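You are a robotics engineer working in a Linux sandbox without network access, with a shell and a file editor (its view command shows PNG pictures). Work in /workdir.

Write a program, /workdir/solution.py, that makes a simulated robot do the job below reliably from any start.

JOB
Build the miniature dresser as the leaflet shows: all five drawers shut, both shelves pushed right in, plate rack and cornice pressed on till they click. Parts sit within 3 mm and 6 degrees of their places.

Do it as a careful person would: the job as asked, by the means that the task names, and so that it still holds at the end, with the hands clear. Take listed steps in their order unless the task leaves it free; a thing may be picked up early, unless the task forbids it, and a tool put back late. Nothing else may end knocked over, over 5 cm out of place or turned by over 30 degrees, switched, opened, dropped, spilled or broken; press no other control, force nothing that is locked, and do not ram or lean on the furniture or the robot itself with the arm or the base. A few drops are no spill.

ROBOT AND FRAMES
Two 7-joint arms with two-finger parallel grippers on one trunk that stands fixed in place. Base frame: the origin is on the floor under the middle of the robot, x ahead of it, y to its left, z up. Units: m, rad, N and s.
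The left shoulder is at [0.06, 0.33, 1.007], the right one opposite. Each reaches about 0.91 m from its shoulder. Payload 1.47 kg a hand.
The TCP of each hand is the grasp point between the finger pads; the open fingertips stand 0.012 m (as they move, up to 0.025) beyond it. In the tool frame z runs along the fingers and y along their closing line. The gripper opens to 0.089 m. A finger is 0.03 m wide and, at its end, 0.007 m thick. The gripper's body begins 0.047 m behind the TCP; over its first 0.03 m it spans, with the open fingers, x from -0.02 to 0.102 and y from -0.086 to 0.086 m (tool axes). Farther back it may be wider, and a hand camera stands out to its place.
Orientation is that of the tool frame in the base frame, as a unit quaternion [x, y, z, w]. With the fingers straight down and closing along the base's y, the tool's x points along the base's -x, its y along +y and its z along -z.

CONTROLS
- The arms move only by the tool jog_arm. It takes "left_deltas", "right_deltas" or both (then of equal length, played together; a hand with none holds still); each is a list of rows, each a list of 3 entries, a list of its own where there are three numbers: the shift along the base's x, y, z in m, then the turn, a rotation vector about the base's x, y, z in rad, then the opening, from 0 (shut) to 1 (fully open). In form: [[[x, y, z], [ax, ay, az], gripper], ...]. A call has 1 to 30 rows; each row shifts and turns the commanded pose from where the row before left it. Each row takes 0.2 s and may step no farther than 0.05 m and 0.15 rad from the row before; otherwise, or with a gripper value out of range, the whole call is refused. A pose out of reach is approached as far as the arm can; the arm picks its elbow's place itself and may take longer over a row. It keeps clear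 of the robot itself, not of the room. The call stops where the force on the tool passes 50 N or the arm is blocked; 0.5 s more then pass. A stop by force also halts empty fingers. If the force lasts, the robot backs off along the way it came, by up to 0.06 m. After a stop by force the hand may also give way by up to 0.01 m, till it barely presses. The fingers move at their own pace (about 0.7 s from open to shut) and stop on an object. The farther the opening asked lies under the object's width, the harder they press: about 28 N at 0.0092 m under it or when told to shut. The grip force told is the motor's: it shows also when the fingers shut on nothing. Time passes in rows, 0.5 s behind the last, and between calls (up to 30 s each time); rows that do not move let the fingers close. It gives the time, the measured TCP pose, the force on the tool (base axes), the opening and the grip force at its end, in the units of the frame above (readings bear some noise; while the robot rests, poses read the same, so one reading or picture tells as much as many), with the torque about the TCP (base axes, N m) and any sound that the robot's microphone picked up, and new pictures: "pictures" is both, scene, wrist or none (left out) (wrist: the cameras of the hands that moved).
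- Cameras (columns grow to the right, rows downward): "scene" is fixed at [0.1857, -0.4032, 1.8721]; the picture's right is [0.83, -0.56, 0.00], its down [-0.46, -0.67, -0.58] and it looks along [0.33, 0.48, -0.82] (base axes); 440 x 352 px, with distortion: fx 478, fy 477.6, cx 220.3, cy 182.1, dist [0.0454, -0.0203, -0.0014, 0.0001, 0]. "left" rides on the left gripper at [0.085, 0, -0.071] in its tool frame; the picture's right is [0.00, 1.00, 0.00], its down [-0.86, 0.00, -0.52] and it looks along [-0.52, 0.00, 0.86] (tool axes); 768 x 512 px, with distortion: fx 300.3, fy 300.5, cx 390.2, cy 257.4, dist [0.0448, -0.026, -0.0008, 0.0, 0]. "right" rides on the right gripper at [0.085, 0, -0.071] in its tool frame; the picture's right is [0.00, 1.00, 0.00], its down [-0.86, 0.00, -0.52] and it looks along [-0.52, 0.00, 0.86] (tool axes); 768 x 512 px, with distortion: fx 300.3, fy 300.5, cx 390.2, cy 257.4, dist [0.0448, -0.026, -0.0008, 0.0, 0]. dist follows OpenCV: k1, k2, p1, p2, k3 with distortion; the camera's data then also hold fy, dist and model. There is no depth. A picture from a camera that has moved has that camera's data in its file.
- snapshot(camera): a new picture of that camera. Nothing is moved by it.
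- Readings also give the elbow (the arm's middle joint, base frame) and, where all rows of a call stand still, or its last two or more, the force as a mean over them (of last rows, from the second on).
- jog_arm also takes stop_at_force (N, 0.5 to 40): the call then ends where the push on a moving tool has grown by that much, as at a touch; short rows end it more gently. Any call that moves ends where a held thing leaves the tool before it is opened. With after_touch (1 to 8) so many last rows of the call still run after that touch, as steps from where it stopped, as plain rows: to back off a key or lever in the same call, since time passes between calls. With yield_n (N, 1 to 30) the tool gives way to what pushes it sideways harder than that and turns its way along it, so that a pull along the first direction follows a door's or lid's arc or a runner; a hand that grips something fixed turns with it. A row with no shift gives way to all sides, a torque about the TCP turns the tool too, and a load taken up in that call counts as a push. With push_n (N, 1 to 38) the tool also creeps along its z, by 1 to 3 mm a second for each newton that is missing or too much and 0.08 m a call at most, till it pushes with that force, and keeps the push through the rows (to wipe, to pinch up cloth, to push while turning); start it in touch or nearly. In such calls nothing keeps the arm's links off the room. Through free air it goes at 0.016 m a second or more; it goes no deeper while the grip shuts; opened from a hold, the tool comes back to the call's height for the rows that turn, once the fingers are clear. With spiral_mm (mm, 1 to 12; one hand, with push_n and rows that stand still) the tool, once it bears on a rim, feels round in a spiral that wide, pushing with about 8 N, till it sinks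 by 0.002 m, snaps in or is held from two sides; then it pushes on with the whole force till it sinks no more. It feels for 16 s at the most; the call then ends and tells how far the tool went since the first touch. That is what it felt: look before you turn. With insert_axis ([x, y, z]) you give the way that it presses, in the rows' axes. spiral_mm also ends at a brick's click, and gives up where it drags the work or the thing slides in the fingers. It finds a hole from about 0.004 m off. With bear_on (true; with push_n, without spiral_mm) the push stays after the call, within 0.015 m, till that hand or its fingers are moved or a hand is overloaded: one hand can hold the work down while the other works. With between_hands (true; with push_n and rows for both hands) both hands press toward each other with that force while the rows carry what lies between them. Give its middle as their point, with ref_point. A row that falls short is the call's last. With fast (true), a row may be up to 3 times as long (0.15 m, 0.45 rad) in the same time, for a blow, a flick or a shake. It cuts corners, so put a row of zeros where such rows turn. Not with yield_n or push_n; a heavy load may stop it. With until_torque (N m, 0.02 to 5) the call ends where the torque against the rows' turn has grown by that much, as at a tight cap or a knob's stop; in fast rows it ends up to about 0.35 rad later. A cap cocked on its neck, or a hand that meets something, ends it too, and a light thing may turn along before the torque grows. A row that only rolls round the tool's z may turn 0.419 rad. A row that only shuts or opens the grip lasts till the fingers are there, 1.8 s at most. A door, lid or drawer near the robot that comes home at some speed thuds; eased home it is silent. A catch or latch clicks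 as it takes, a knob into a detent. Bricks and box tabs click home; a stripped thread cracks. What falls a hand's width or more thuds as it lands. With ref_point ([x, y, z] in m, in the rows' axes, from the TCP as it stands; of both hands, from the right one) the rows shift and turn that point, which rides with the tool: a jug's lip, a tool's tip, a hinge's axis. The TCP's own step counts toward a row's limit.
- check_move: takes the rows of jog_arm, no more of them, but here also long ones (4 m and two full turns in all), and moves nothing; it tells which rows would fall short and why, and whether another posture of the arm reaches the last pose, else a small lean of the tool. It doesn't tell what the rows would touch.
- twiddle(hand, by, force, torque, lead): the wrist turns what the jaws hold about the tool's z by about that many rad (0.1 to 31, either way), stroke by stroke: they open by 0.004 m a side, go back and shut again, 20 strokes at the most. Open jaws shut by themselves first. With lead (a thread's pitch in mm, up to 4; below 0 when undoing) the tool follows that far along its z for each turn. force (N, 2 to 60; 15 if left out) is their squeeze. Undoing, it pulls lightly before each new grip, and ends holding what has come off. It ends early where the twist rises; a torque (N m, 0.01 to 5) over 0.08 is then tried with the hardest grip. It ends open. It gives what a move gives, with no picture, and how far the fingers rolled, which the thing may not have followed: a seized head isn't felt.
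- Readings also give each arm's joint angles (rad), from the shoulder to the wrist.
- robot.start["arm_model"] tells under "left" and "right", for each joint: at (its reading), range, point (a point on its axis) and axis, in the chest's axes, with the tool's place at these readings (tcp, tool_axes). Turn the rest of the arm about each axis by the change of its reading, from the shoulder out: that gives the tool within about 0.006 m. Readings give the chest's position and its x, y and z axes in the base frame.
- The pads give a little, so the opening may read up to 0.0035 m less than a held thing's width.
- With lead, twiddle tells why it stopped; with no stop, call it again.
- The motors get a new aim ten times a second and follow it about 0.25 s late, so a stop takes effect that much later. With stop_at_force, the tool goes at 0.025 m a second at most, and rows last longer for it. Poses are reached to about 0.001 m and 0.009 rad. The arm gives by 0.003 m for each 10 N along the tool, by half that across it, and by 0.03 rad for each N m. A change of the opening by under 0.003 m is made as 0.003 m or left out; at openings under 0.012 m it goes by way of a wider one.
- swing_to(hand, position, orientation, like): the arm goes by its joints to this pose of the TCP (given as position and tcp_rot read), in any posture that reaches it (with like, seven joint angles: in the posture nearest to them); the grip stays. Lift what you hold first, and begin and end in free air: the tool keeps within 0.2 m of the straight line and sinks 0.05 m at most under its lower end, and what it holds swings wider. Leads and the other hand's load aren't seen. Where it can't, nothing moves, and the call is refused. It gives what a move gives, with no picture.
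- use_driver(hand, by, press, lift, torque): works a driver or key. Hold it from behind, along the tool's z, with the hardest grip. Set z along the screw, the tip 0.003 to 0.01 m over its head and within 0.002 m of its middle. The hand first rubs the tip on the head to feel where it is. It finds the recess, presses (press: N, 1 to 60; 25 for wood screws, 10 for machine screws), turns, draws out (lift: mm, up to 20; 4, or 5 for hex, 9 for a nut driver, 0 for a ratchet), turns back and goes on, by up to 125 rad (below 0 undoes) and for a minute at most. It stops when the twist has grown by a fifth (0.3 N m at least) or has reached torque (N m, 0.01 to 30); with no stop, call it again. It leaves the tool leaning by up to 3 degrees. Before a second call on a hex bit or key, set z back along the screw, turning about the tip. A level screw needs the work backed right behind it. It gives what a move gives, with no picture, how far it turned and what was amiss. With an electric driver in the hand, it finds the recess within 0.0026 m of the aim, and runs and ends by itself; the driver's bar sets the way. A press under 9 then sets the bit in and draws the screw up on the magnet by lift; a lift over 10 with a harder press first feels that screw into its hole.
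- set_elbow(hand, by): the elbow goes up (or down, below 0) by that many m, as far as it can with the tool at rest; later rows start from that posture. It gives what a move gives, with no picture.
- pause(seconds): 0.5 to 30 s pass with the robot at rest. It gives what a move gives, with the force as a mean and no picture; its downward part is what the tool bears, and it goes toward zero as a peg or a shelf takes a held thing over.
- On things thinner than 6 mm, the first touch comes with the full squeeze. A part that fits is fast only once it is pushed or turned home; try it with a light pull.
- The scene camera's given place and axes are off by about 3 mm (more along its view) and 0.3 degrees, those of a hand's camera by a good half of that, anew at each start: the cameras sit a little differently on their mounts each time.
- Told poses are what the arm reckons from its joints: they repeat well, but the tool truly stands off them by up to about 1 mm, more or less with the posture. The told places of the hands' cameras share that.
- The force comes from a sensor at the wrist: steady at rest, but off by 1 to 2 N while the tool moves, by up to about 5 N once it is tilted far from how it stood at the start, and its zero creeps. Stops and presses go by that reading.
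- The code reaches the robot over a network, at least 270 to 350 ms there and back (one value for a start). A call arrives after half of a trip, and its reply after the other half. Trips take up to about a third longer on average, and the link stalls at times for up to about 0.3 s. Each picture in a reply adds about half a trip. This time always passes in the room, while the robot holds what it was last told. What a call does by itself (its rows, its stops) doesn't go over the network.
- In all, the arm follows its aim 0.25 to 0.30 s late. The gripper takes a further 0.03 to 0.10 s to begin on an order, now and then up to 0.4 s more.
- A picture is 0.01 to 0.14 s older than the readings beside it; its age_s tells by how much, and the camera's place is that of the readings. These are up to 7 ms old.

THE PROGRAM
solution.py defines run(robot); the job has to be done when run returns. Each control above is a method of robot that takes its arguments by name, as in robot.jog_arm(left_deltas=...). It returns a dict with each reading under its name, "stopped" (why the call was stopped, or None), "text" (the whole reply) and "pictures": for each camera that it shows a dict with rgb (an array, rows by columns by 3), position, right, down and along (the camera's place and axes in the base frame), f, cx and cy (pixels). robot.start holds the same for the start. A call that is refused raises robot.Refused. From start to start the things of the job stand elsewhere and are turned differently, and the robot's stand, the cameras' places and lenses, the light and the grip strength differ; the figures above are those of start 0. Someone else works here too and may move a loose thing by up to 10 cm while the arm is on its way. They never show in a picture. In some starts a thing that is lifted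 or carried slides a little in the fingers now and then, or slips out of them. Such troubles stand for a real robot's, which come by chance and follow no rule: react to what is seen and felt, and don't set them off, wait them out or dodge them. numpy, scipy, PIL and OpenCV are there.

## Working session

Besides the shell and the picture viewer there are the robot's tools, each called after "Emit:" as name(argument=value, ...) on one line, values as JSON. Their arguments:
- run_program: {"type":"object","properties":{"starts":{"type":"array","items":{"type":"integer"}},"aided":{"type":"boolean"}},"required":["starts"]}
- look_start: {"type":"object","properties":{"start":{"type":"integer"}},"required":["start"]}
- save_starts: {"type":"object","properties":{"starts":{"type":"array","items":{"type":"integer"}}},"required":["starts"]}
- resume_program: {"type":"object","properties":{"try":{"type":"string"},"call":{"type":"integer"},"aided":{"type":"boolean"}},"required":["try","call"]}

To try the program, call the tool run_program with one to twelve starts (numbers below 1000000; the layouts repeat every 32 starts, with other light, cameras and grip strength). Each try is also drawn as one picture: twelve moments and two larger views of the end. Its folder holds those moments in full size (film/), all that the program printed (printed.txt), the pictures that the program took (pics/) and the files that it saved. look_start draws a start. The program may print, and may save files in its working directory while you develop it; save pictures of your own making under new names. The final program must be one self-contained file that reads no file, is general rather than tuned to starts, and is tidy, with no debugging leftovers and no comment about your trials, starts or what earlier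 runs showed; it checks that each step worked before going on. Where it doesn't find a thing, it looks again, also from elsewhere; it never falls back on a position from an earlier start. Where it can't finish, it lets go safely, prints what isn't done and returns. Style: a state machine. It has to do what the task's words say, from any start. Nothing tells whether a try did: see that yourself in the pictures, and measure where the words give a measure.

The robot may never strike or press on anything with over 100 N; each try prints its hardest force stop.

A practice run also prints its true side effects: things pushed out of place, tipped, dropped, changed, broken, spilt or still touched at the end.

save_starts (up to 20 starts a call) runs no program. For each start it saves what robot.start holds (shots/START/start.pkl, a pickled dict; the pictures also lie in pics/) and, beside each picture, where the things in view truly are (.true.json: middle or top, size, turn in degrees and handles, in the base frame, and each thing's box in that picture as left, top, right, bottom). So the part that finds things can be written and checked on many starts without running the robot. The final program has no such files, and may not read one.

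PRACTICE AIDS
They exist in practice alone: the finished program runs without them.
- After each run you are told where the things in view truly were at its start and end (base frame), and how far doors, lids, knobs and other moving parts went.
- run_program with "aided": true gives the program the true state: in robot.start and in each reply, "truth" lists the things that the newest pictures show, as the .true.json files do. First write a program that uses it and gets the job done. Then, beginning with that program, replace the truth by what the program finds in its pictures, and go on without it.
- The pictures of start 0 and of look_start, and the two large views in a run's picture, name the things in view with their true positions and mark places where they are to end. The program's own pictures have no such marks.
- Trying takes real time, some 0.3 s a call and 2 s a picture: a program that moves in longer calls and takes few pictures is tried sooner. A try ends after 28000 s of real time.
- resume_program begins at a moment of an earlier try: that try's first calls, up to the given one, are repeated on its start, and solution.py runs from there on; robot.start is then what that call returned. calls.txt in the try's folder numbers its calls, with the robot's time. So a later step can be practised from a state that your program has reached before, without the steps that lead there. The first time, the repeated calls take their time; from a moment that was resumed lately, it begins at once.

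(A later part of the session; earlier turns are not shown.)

View /workdir/dev/v/m0.png

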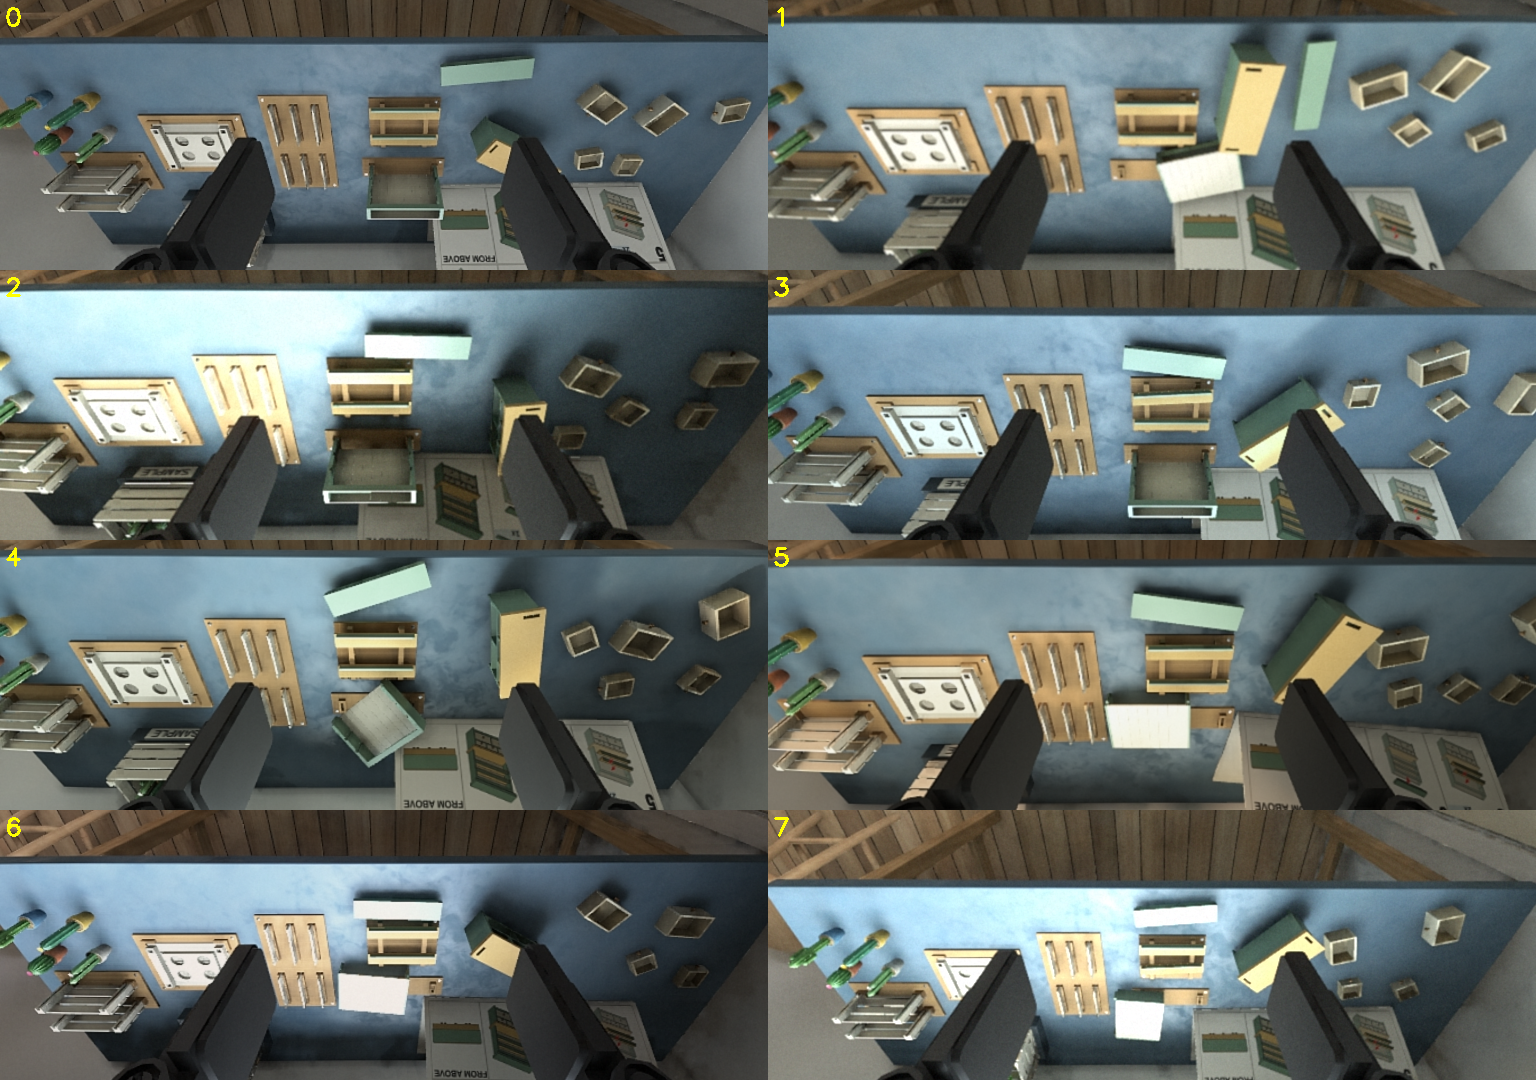

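View /workdir/dev/v/m1.png

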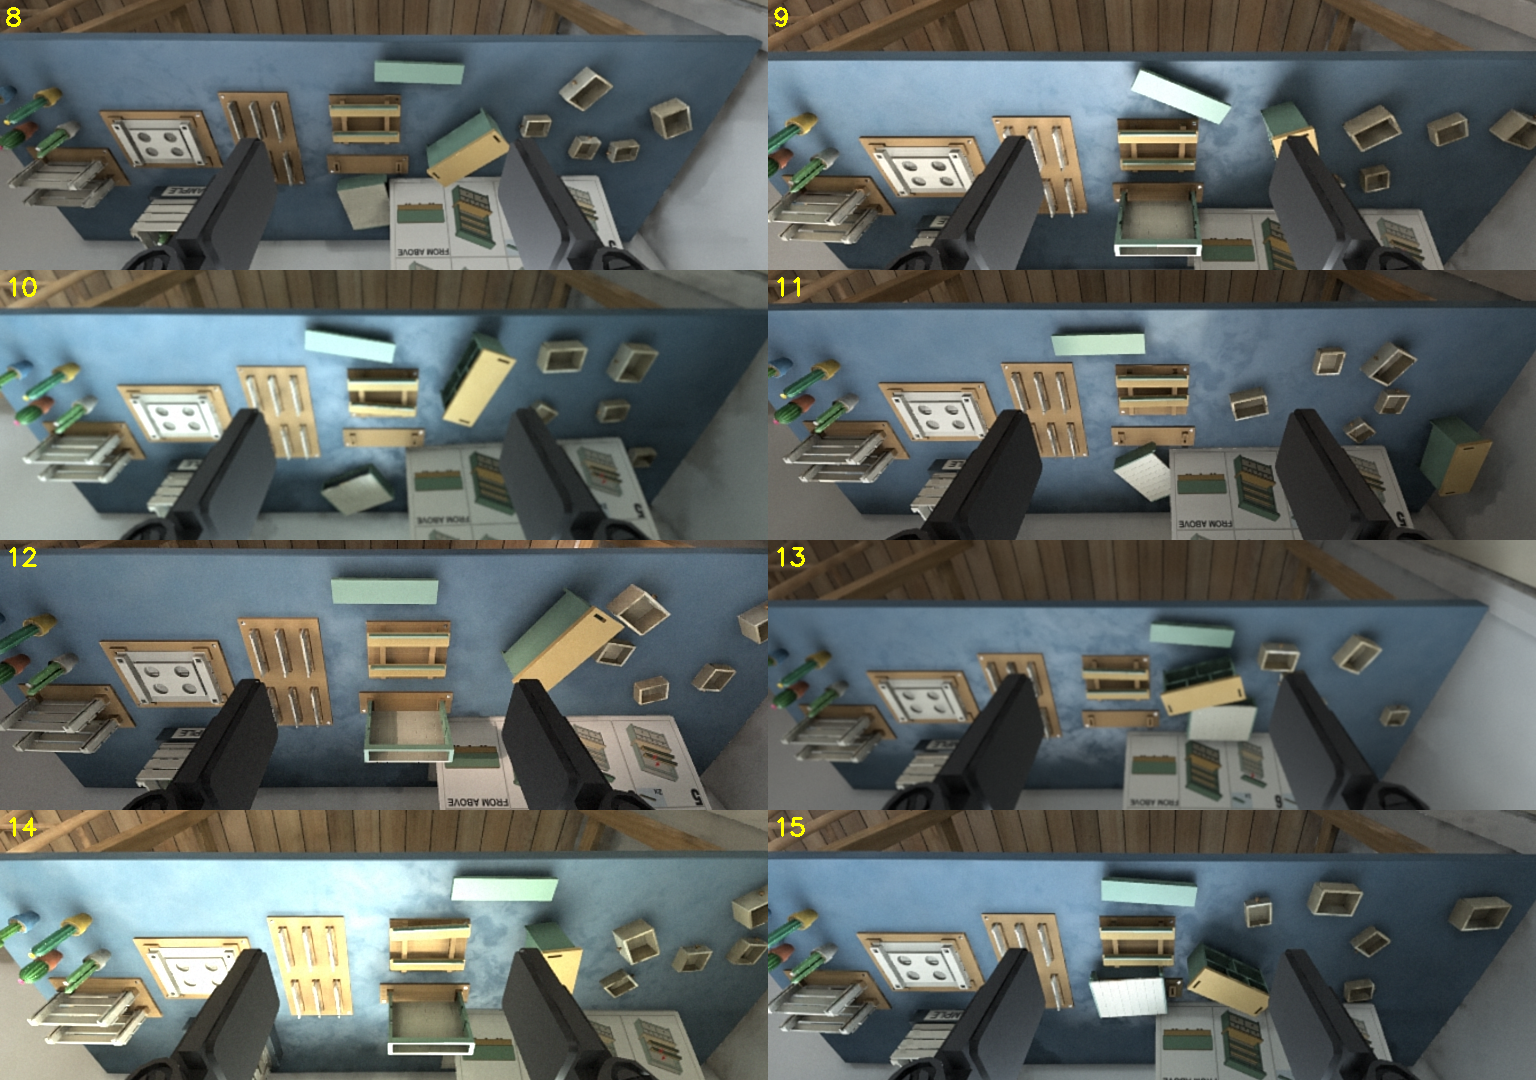

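View /workdir/dev/v/m2.png

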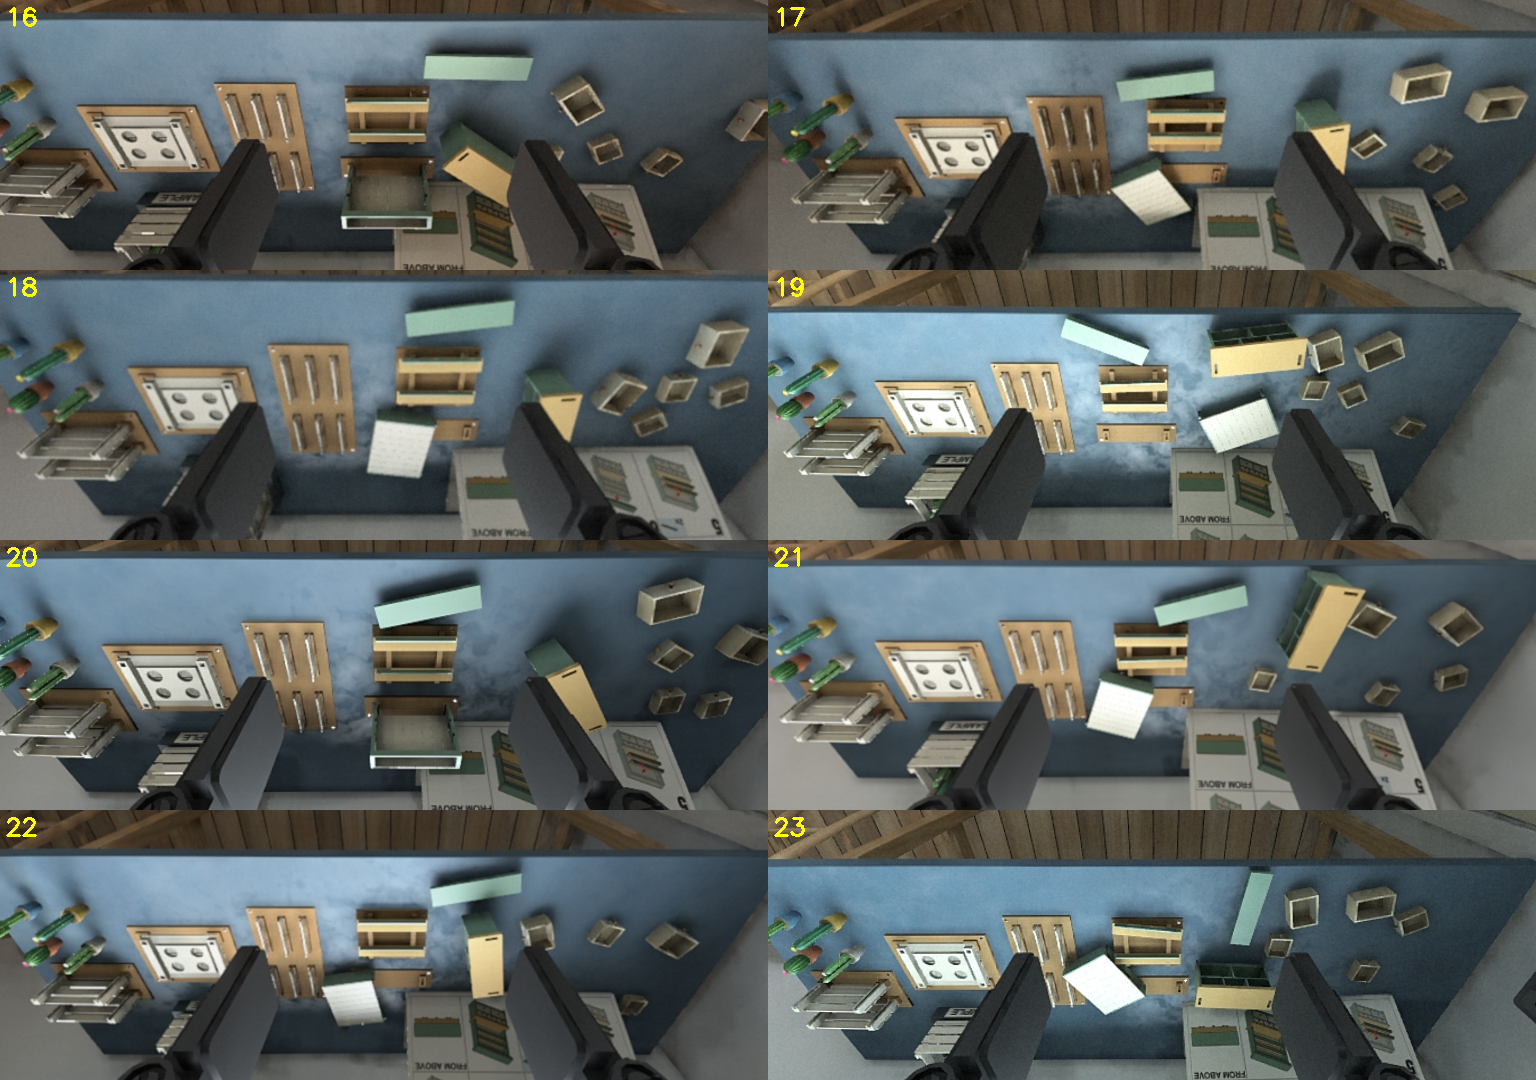

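View /workdir/dev/v/m3.png

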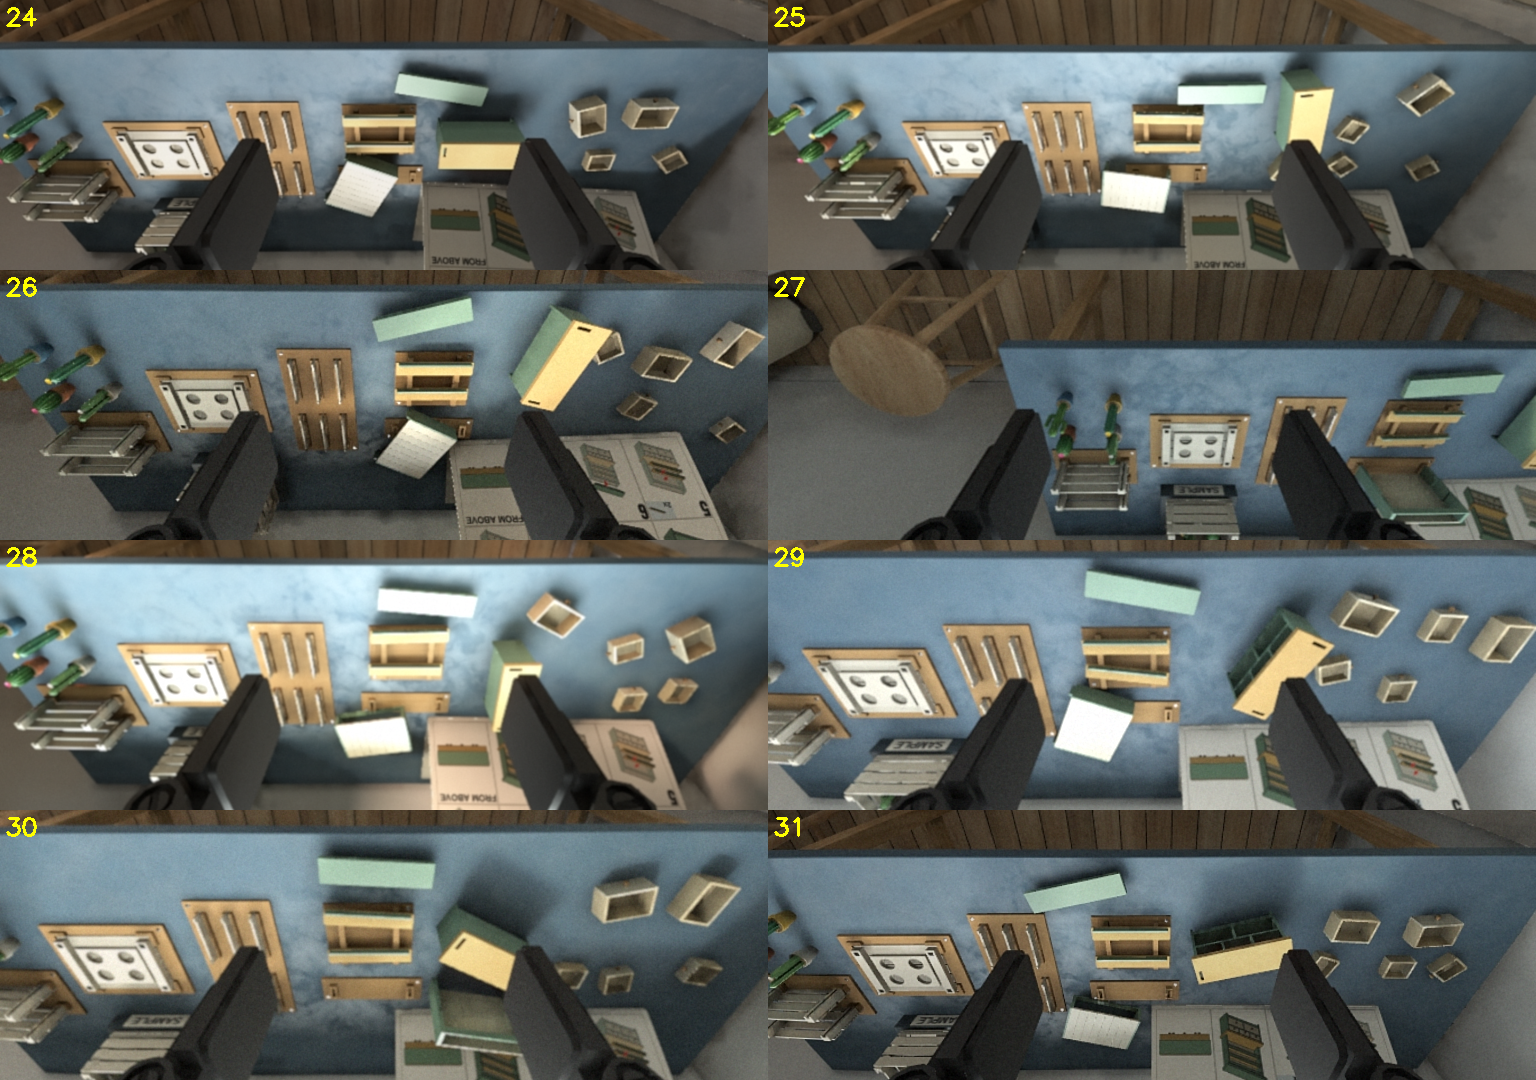

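```bash
cd /workdir; cat > dev/lib0.py <<'E'
import numpy as np, pickle
from scipy.spatial.transform import Rotation as Rot
CAM_P=np.array([0.085,0,-0.071]); 
CAM_ALONG=np.array([-0.518,0,0.8554]); CAM_RIGHT=np.array([0,1.,0]); CAM_DOWN=np.cross(CAM_ALONG,CAM_RIGHT)
def unit(v):
    v=np.array(v,float); return v/np.linalg.norm(v)
def frame(z,y):
    z=unit(z); y=np.array(y,float); y=unit(y-z*(y@z)); return np.column_stack([np.cross(y,z),y,z])
def cam_pose(eye,target,right=(0,1,0)):
    al=unit(np.array(target)-eye); r=np.array(right,float); r=unit(r-al*(r@al)); d=np.cross(al,r)
    R=np.column_stack([r,d,al])@np.column_stack([CAM_RIGHT,CAM_DOWN,unit(CAM_ALONG)]).T
    return np.array(eye)-R@CAM_P,R
class Bot:
    def __init__(s,robot):
        s.r=robot; s.last=robot.start; s.n=0
        s.grip={h:min(1,robot.start[h+'_gripper_width']/0.0888) for h in('left','right')}
        s.st=dict(robot.start)
    def upd(s,rep):
        s.last=rep; s.st.update(rep); return rep
    def pose(s,h):
        return np.array(s.st[h+'_position']),Rot.from_quat(s.st[h+'_tcp_rot']).as_matrix()
    def go(s,h,p=None,R=None,g=None,step=0.04,turn=0.14,**kw):
        p0,R0=s.pose(h)
        p=p0 if p is None else np.array(p,float); R=R0 if R is None else R
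        if g is not None: s.grip[h]=g
        rv=Rot.from_matrix(R@R0.T).as_rotvec(); d=p-p0
        n=int(max(1,np.ceil(np.linalg.norm(d)/step),np.ceil(np.linalg.norm(rv)/turn)))
        rows=[[list(map(float,d/n)),list(map(float,rv/n)),float(s.grip[h])]]*n
        while rows:
            rep=s.upd(s.r.jog_arm(**{h+'_deltas':rows[:30]},**kw)); rows=rows[30:]
            if rep['stopped']: print('STOP',rep['stopped']); break
        p1,R1=s.pose(h)
        e=np.linalg.norm(p1-p); a=Rot.from_matrix(R1@R.T).magnitude()
        if e>0.002 or a>0.02: print('short',h,np.round(p,3),np.round(e,4),np.round(a,3))
        return rep
    def snap(s,cam,name=None):
        rep=s.r.snapshot(camera=cam); pic=rep['pictures'][cam]
        s.n+=1
        d=dict(pic); d['truth']=rep.get('truth'); d['state']={k:v for k,v in s.st.items() if k not in('pictures','text','arm_model','truth')}
        pickle.dump(d,open(f'p{s.n:03d}_{name or cam}.pkl','wb'))
        return pic
    def look(s,h,eye,target,right=(0,1,0),name=None):
        p,R=cam_pose(np.array(eye,float),target,right); s.go(h,p,R); return s.snap(h,name)
E
cat > dev/e1.py <<'E'
def run(robot):
    b=Bot(robot)
    rep=b.go('right',[0.40,-0.30,1.09]); print(rep['text'])
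    rep=b.go('left',[0.45,0.2,1.05],g=1.0); print(rep['text'])
    b.look('left',[0.55,0.17,1.08],[0.85,0.17,0.87],name='leaf')
    b.snap('scene')
    b.look('left',[0.62,0.27,1.06],[0.88,0.27,0.93],name='leaf')
    b.look('left',[0.62,0.07,1.06],[0.88,0.07,0.93],name='leaf')
    b.look('left',[0.62,0.07,0.98],[0.82,0.07,0.80],name='leaf')
    b.look('left',[0.62,0.27,0.98],[0.82,0.27,0.80],name='leaf')
    print(b.last['text'])
    print(robot.check_move(left_deltas=[[[0.5,0,0],[0,0,0],1]])['text'])
E
cat dev/lib0.py dev/e1.py > solution.py
```

```text
(no output)
```

Emit:
run_program(starts=[0], aided=true)

```text
start 0: the program ran to its end; ended at 19 s after 14 calls; force stops 0; side effects: none; picture: runs/004_start0/film.png
truly, at the start (base frame, m): dresser base middle [0.668, 0.123, 0.765], turned 61.0 degrees; small dresser drawer middle [0.601, 0.485, 0.738], turned 13.0 degrees; small dresser drawer middle [0.729, 0.359, 0.738], turned 89.0 degrees; small dresser drawer middle [0.709, 0.286, 0.738], turned -167.0 degrees; wide dresser drawer middle [0.605, 0.362, 0.743], turned -33.0 degrees; wide dresser drawer middle [0.586, 0.257, 0.743], turned 56.0 degrees; dresser shelf middle [0.601, -0.065, 0.748], turned -90.0 degrees; dresser shelf middle [0.659, -0.065, 0.748], turned -90.0 degrees; plate rack middle [0.74, -0.065, 0.787], turned -90.0 degrees; dresser cornice middle [0.52, 0.06, 0.739], turned 96.0 degrees; door lever middle [0.339, 0.622, 1.021], turned to -0.0 degrees (shut 0.0, open 40.0); eared end slat middle [0.626, -0.219, 0.744], turned -90.0 degrees
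truly, at the end (base frame, m): dresser base middle [0.668, 0.123, 0.765], turned 61.0 degrees; small dresser drawer middle [0.601, 0.485, 0.738], turned 13.0 degrees; small dresser drawer middle [0.729, 0.359, 0.738], turned 89.0 degrees; small dresser drawer middle [0.709, 0.286, 0.738], turned -167.0 degrees; wide dresser drawer middle [0.605, 0.362, 0.743], turned -33.0 degrees; wide dresser drawer middle [0.586, 0.257, 0.743], turned 56.0 degrees; dresser shelf middle [0.601, -0.065, 0.748], turned -90.0 degrees; dresser shelf middle [0.659, -0.065, 0.748], turned -90.0 degrees; plate rack middle [0.74, -0.065, 0.787], turned -90.0 degrees; dresser cornice middle [0.52, 0.06, 0.739], turned 96.0 degrees; dresser leaflet middle [0.88, 0.204, 0.863], turned -89.0 degrees; eared end slat middle [0.626, -0.291, 0.744], turned -90.0 degrees; eared end slat middle [0.626, -0.255, 0.744], turned -90.0 degrees; eared end slat middle [0.626, -0.219, 0.744], turned -90.0 degrees
truly, parts that move: door lever turns from 0 (shut) to 40 (open) degrees: -0 at the start, -0 to -0 on the way, -0 at the end
: 0.0
left_joint angles: [1.288, -0.588, -0.798, 2.051, -0.408, 1.529, -2.543]
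left_elbow: [0.059, 0.4671, 1.271]
right_position: [0.3999, -0.3, 1.0899]
right_tcp_rot: [0.0, 1.0, 0.001, 0.0]
right_ft_force: [-0.3, 0.5, -0.1]
right_ft_torque: [-0.06, -0.05, -0.01]
right_gripper_width: 0.0888
right_gripper_force: 0.0
right_joint angles: [0.613, -0.51, -0.391, 2.124, -0.185, 1.494, -2.861]
right_elbow: [-0.0109, -0.404, 1.2861]
right joints allow a turn about the tool's z of: [6.283, -1.396]
chest position: [0.0001, -0.0001, 1.0071]
chest axes: [[1.0, -0.0001, 0.0], [0.0001, 1.0, 0.0], [0.0, 0.0, 1.0]]
time: 3.3
left_position: [0.45, 0.2007, 1.0501]
left_tcp_rot: [0.0, 1.0, 0.001, -0.002]
left_ft_force: [0.8, -0.1, -0.3]
left_ft_torque: [0.04, 0.09, 0.0]
left_gripper_width: 0.0888
left_gripper_force: 0.1
left_joint angles: [1.393, -0.403, -0.895, 2.032, -0.318, 1.384, -2.541]
left_elbow: [0.0851, 0.4209, 1.2889]
right_position: [0.4, -0.2998, 1.0901]
right_tcp_rot: [0.0, 1.0, 0.0, 0.001]
right_ft_force: [-0.2, 0.1, -0.1]
right_ft_torque: [-0.01, -0.04, 0.0]
right_gripper_width: 0.0888
right_gripper_force: 0.0
right_joint angles: [0.613, -0.51, -0.389, 2.124, -0.187, 1.496, -2.859]
right_elbow: [-0.0111, -0.4042, 1.287]
left joints allow a turn about the tool's z of: [1.222, -5.76]
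chest position: [0.0001, -0.0, 1.0071]
chest axes: [[1.0, 0.0, 0.0], [0.0, 1.0, -0.0001], [0.0, 0.0001, 1.0]]
short left [0.73  0.27  1.045] 0.0021 0.004
short left [0.73  0.07  1.045] 0.0032 0.005
short left [0.722 0.07  0.937] 0.0021 0.003
time: 18.0
left_position: [0.7215, 0.2692, 0.9355]
left_tcp_rot: [0.002, 0.989, -0.001, 0.145]
left_ft_force: [0.2, -0.1, -0.3]
left_ft_torque: [0.02, 0.01, 0.0]
left_gripper_width: 0.0888
left_gripper_force: 0.1
left_joint angles: [0.166, 0.482, -0.084, 1.58, 0.019, 0.792, -3.06]
left_elbow: [0.24, 0.304, 1.242]
right_position: [0.4, -0.2999, 1.0901]
right_tcp_rot: [0.0, 1.0, 0.0, 0.0]
right_ft_force: [-0.2, -0.1, 0.1]
right_ft_torque: [0.02, -0.03, -0.01]
right_gripper_width: 0.0888
right_gripper_force: 0.0
right_joint angles: [0.613, -0.51, -0.389, 2.124, -0.187, 1.496, -2.859]
right_elbow: [-0.011, -0.4038, 1.287]
left joints allow a turn about the tool's z of: [0.0, -6.283]
chest position: [0.0001, -0.0001, 1.0071]
chest axes: [[1.0, 0.0, 0.0], [0.0, 1.0, 0.0], [0.0, 0.0, 1.0]]
left hand would fall short: row 1 (row 1: joint 7 at its end (1 is at the shoulder); short by 0.387 m and 0.0 rad; no clear posture reaches the last pose from here)
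```

```bash
cd /workdir; ls -R runs/004_start0 | head -60; cat runs/004_start0/calls.txt
```

```text
runs/004_start0:
calls.txt
film
film.png
p001_leaf.pkl
p002_scene.pkl
p003_leaf.pkl
p004_leaf.pkl
p005_leaf.pkl
p006_leaf.pkl
pics
printed.txt
solution.py

runs/004_start0/film:
00_0s.png
01_0s.png
02_5s.png
03_5s.png
04_6s.png
05_6s.png
06_12s.png
07_12s.png
08_18s.png
09_18s.png
10_19s.png
11_19s.png

runs/004_start0/pics:
000_left.json
000_left.png
000_right.json
000_right.png
000_scene.json
000_scene.png
005_left.json
005_left.png
006_scene.json
006_scene.png
008_left.json
008_left.png
011_left.json
011_left.png
013_left.json
013_left.png
016_left.json
016_left.png
1 2.0 s jog_arm
2 3.3 s jog_arm
3 5.3 s jog_arm
4 5.6 s snapshot
5 6.1 s snapshot
6 8.7 s jog_arm
7 9.1 s snapshot
8 11.9 s jog_arm
9 12.2 s snapshot
10 14.6 s jog_arm
11 14.9 s snapshot
12 18.0 s jog_arm
13 18.3 s snapshot
14 18.7 s check_move
```

View /workdir/runs/004_start0/film.png

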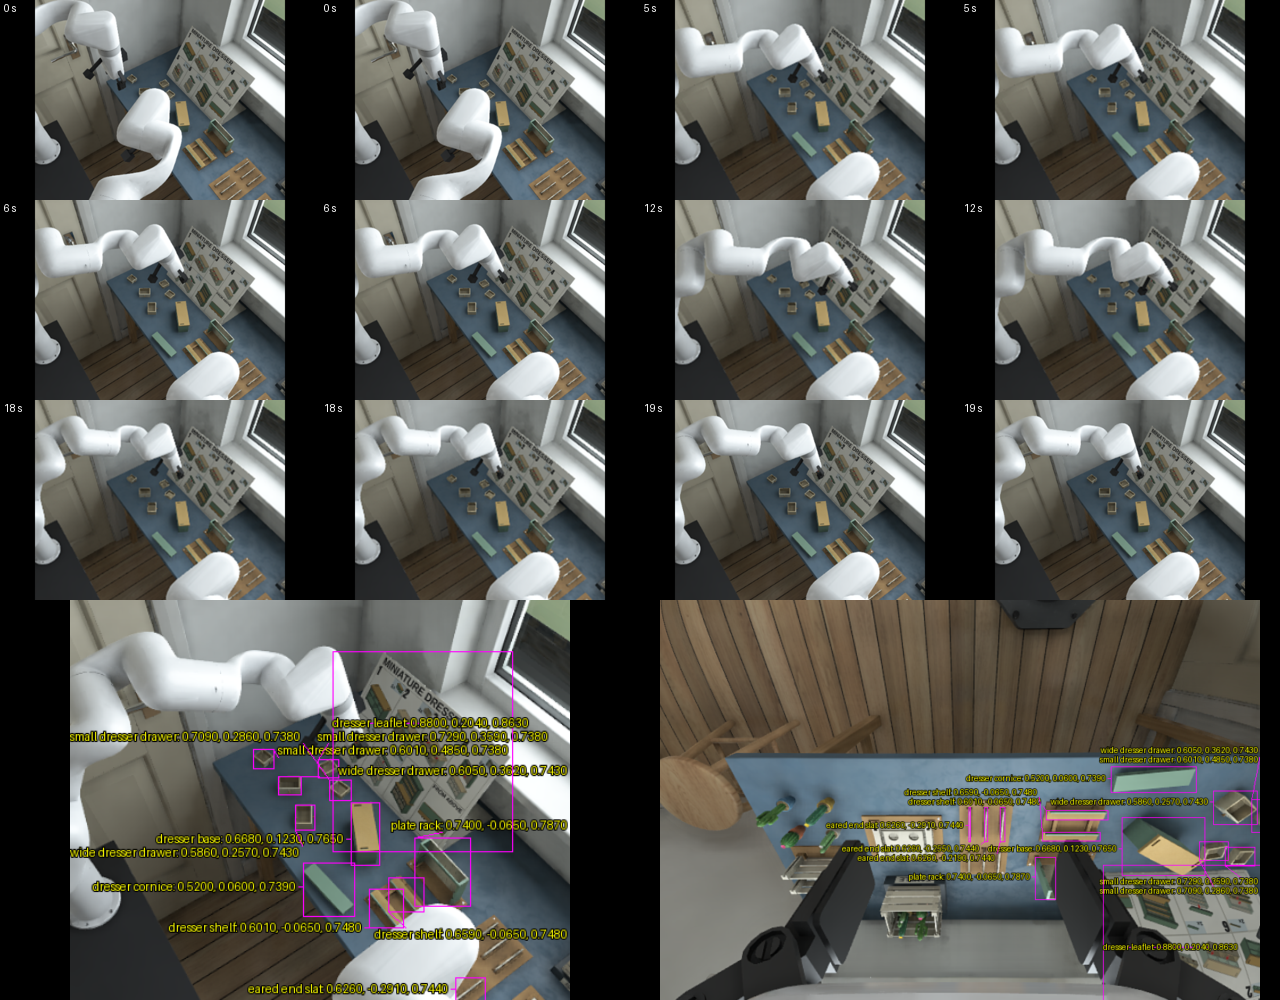

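```bash
cd /workdir; cat > dev/show.py <<'E'
import sys,pickle,glob,numpy as np,cv2
# usage: show.py out scale cols crop(x0,y0,x1,y1|-) files...
out,sc,cols,crop=sys.argv[1],float(sys.argv[2]),int(sys.argv[3]),sys.argv[4]
ims=[]
for f in sys.argv[5:]:
    im=pickle.load(open(f,'rb'))['rgb'] if f.endswith('pkl') else cv2.imread(f)[...,::-1]
    if crop!='-':
        x0,y0,x1,y1=map(int,crop.split(',')); im=im[y0:y1,x0:x1]
    im=np.ascontiguousarray(im[::-1,::-1])
    im=cv2.resize(im,None,fx=sc,fy=sc,interpolation=cv2.INTER_CUBIC)
    cv2.putText(im,f.split('/')[-1],(3,14),0,0.45,(255,255,0),1)
    ims.append(im)
while len(ims)%cols: ims.append(ims[0]*0)
cv2.imwrite(out,np.vstack([np.hstack(ims[i:i+cols]) for i in range(0,len(ims),cols)])[...,::-1])
E
python3 dev/show.py dev/v/a.png 1 2 - runs/004_start0/p00[1345]*.pkl
```

```text
(no output)
```

View /workdir/dev/v/a.png

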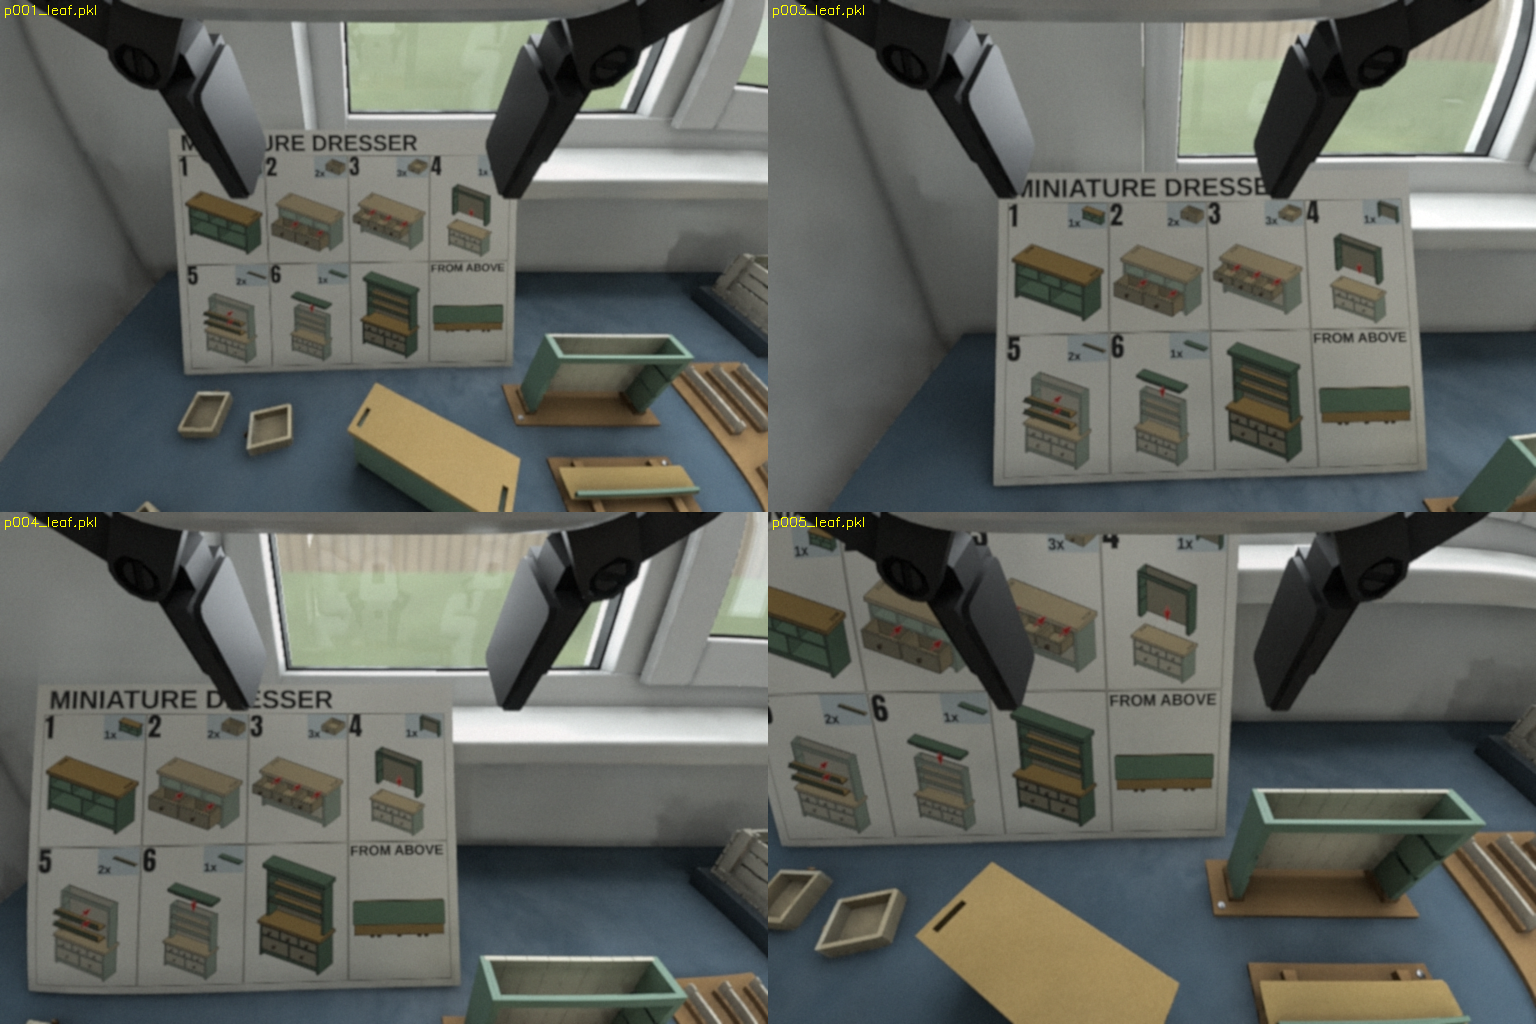

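```bash
cd /workdir; python3 dev/show.py dev/v/a.png 3.4 1 100,20,550,340 runs/004_start0/p003*.pkl; python3 dev/show.py dev/v/b.png 2 1 - runs/004_start0/p005*.pkl
```

```text
(no output)
```

View /workdir/dev/v/a.png

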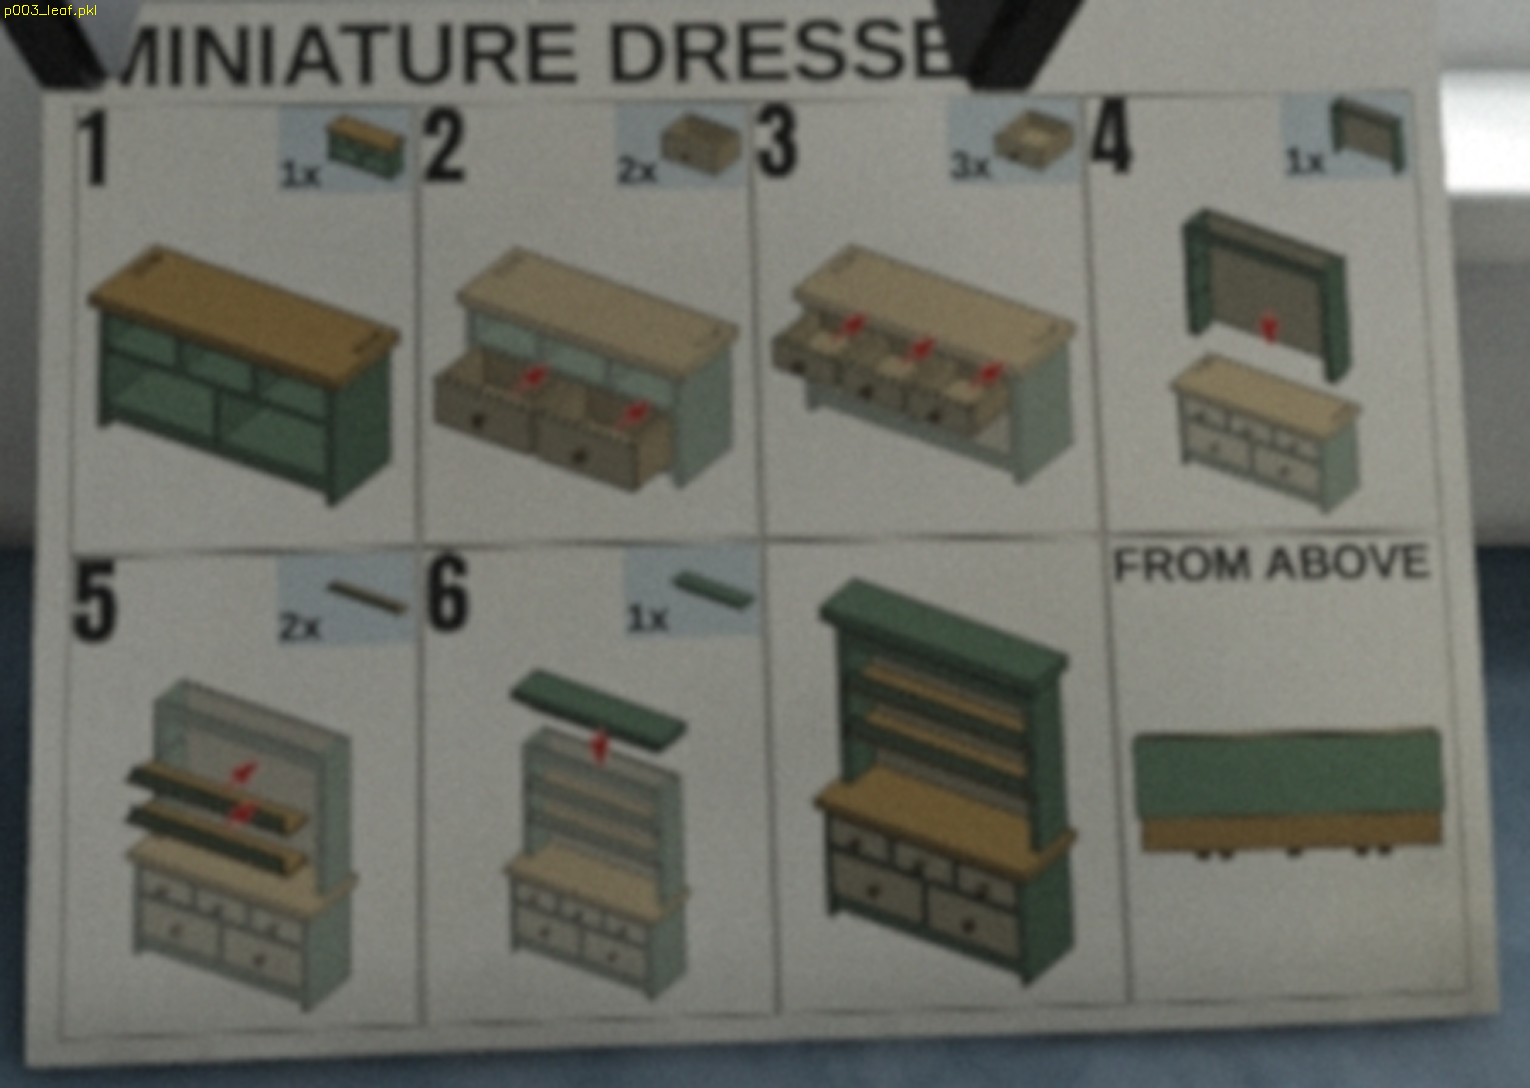

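View /workdir/dev/v/b.png

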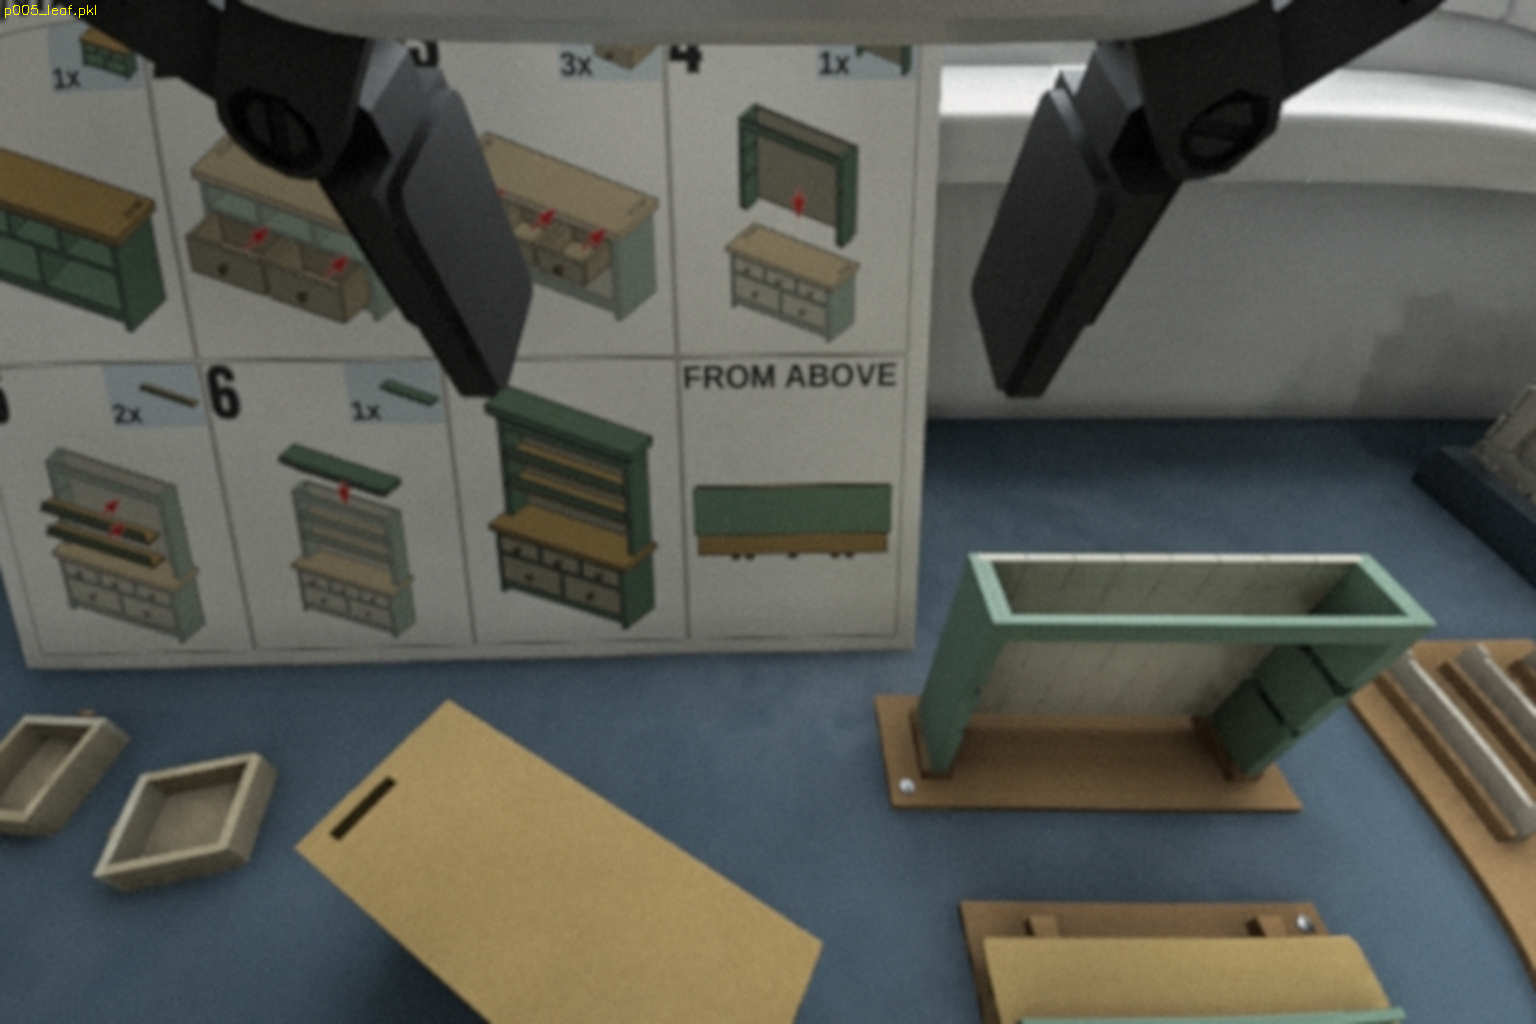

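```bash
cd /workdir; cat > dev/e2.py <<'E'
def run(robot):
    b=Bot(robot)
    b.go('left',[0.45,0.40,1.05])
    b.go('right',[0.40,-0.10,1.05])
    c=np.array([0.521,0.025,0.765])
    def orbit(h,c,az,el,d,name,aim=0.0):
        a=np.radians(az); e=np.radians(el)
        v=np.array([np.cos(a)*np.cos(e),np.sin(a)*np.cos(e),-np.sin(e)])
        eye=c-v*d; e2=e-np.radians(aim)
        v2=np.array([np.cos(a)*np.cos(e2),np.sin(a)*np.cos(e2),-np.sin(e2)])
        p,R=cam_pose(eye,eye+v2,(-np.sin(a),np.cos(a),0))
        print(name,az,el,np.round(p,3))
        b.go(h,p,R); b.snap(h,name)
    orbit('right',c,7,45,0.17,'base',10)
    orbit('right',c,7,20,0.17,'base',10)
    orbit('right',c,7,3,0.16,'base',10)
    orbit('right',c,30,8,0.17,'base',10)
    orbit('right',c,-10,8,0.17,'base',10)
    orbit('right',c,7,45,0.2,'base',10)
    orbit('right',c+[0,0,0.035],7,80,0.15,'top',15)
    c=np.array([0.697,0.033,0.745])
    orbit('right',c,0,80,0.2,'rack',15)
    orbit('right',c,25,65,0.17,'rack',15)
    orbit('right',c,25,45,0.18,'rack',15)
    orbit('right',c,60,45,0.18,'rack',15)
    b.go('right',b.pose('right')[0]+[0,0,0.1])
    c=np.array([0.635,-0.165,0.748])
    orbit('right',c,20,60,0.2,'shelf',15)
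    orbit('right',c,0,80,0.14,'shelf',15)
    orbit('right',c,0,40,0.15,'shelf',15)
    orbit('right',c,45,35,0.17,'shelf',15)
    orbit('right',c,90,35,0.17,'shelf',15)
    b.go('right',b.pose('right')[0]+[0,0,0.1])
    c=np.array([0.523,-0.207,0.739])
    orbit('right',c,0,50,0.2,'corn',15)
    orbit('right',c,0,5,0.16,'corn',10)
    orbit('right',c,30,5,0.17,'corn',10)
    b.go('right',b.pose('right')[0]+[0,0,0.2])
    c=np.array([0.545,0.2,0.74])
    orbit('left',c,0,60,0.25,'drw',15)
    orbit('left',c,0,80,0.13,'drw',15)
    orbit('left',c,0,40,0.13,'drw',15)
    orbit('left',c+[0,0.04,0],0,10,0.13,'drw',10)
    b.go('left',b.pose('left')[0]+[0,0,0.1])
    orbit('left',c+[0.09,0,0],0,80,0.13,'drw',15)
E
cat dev/lib0.py dev/e2.py > solution.py
```

```text
(no output)
```

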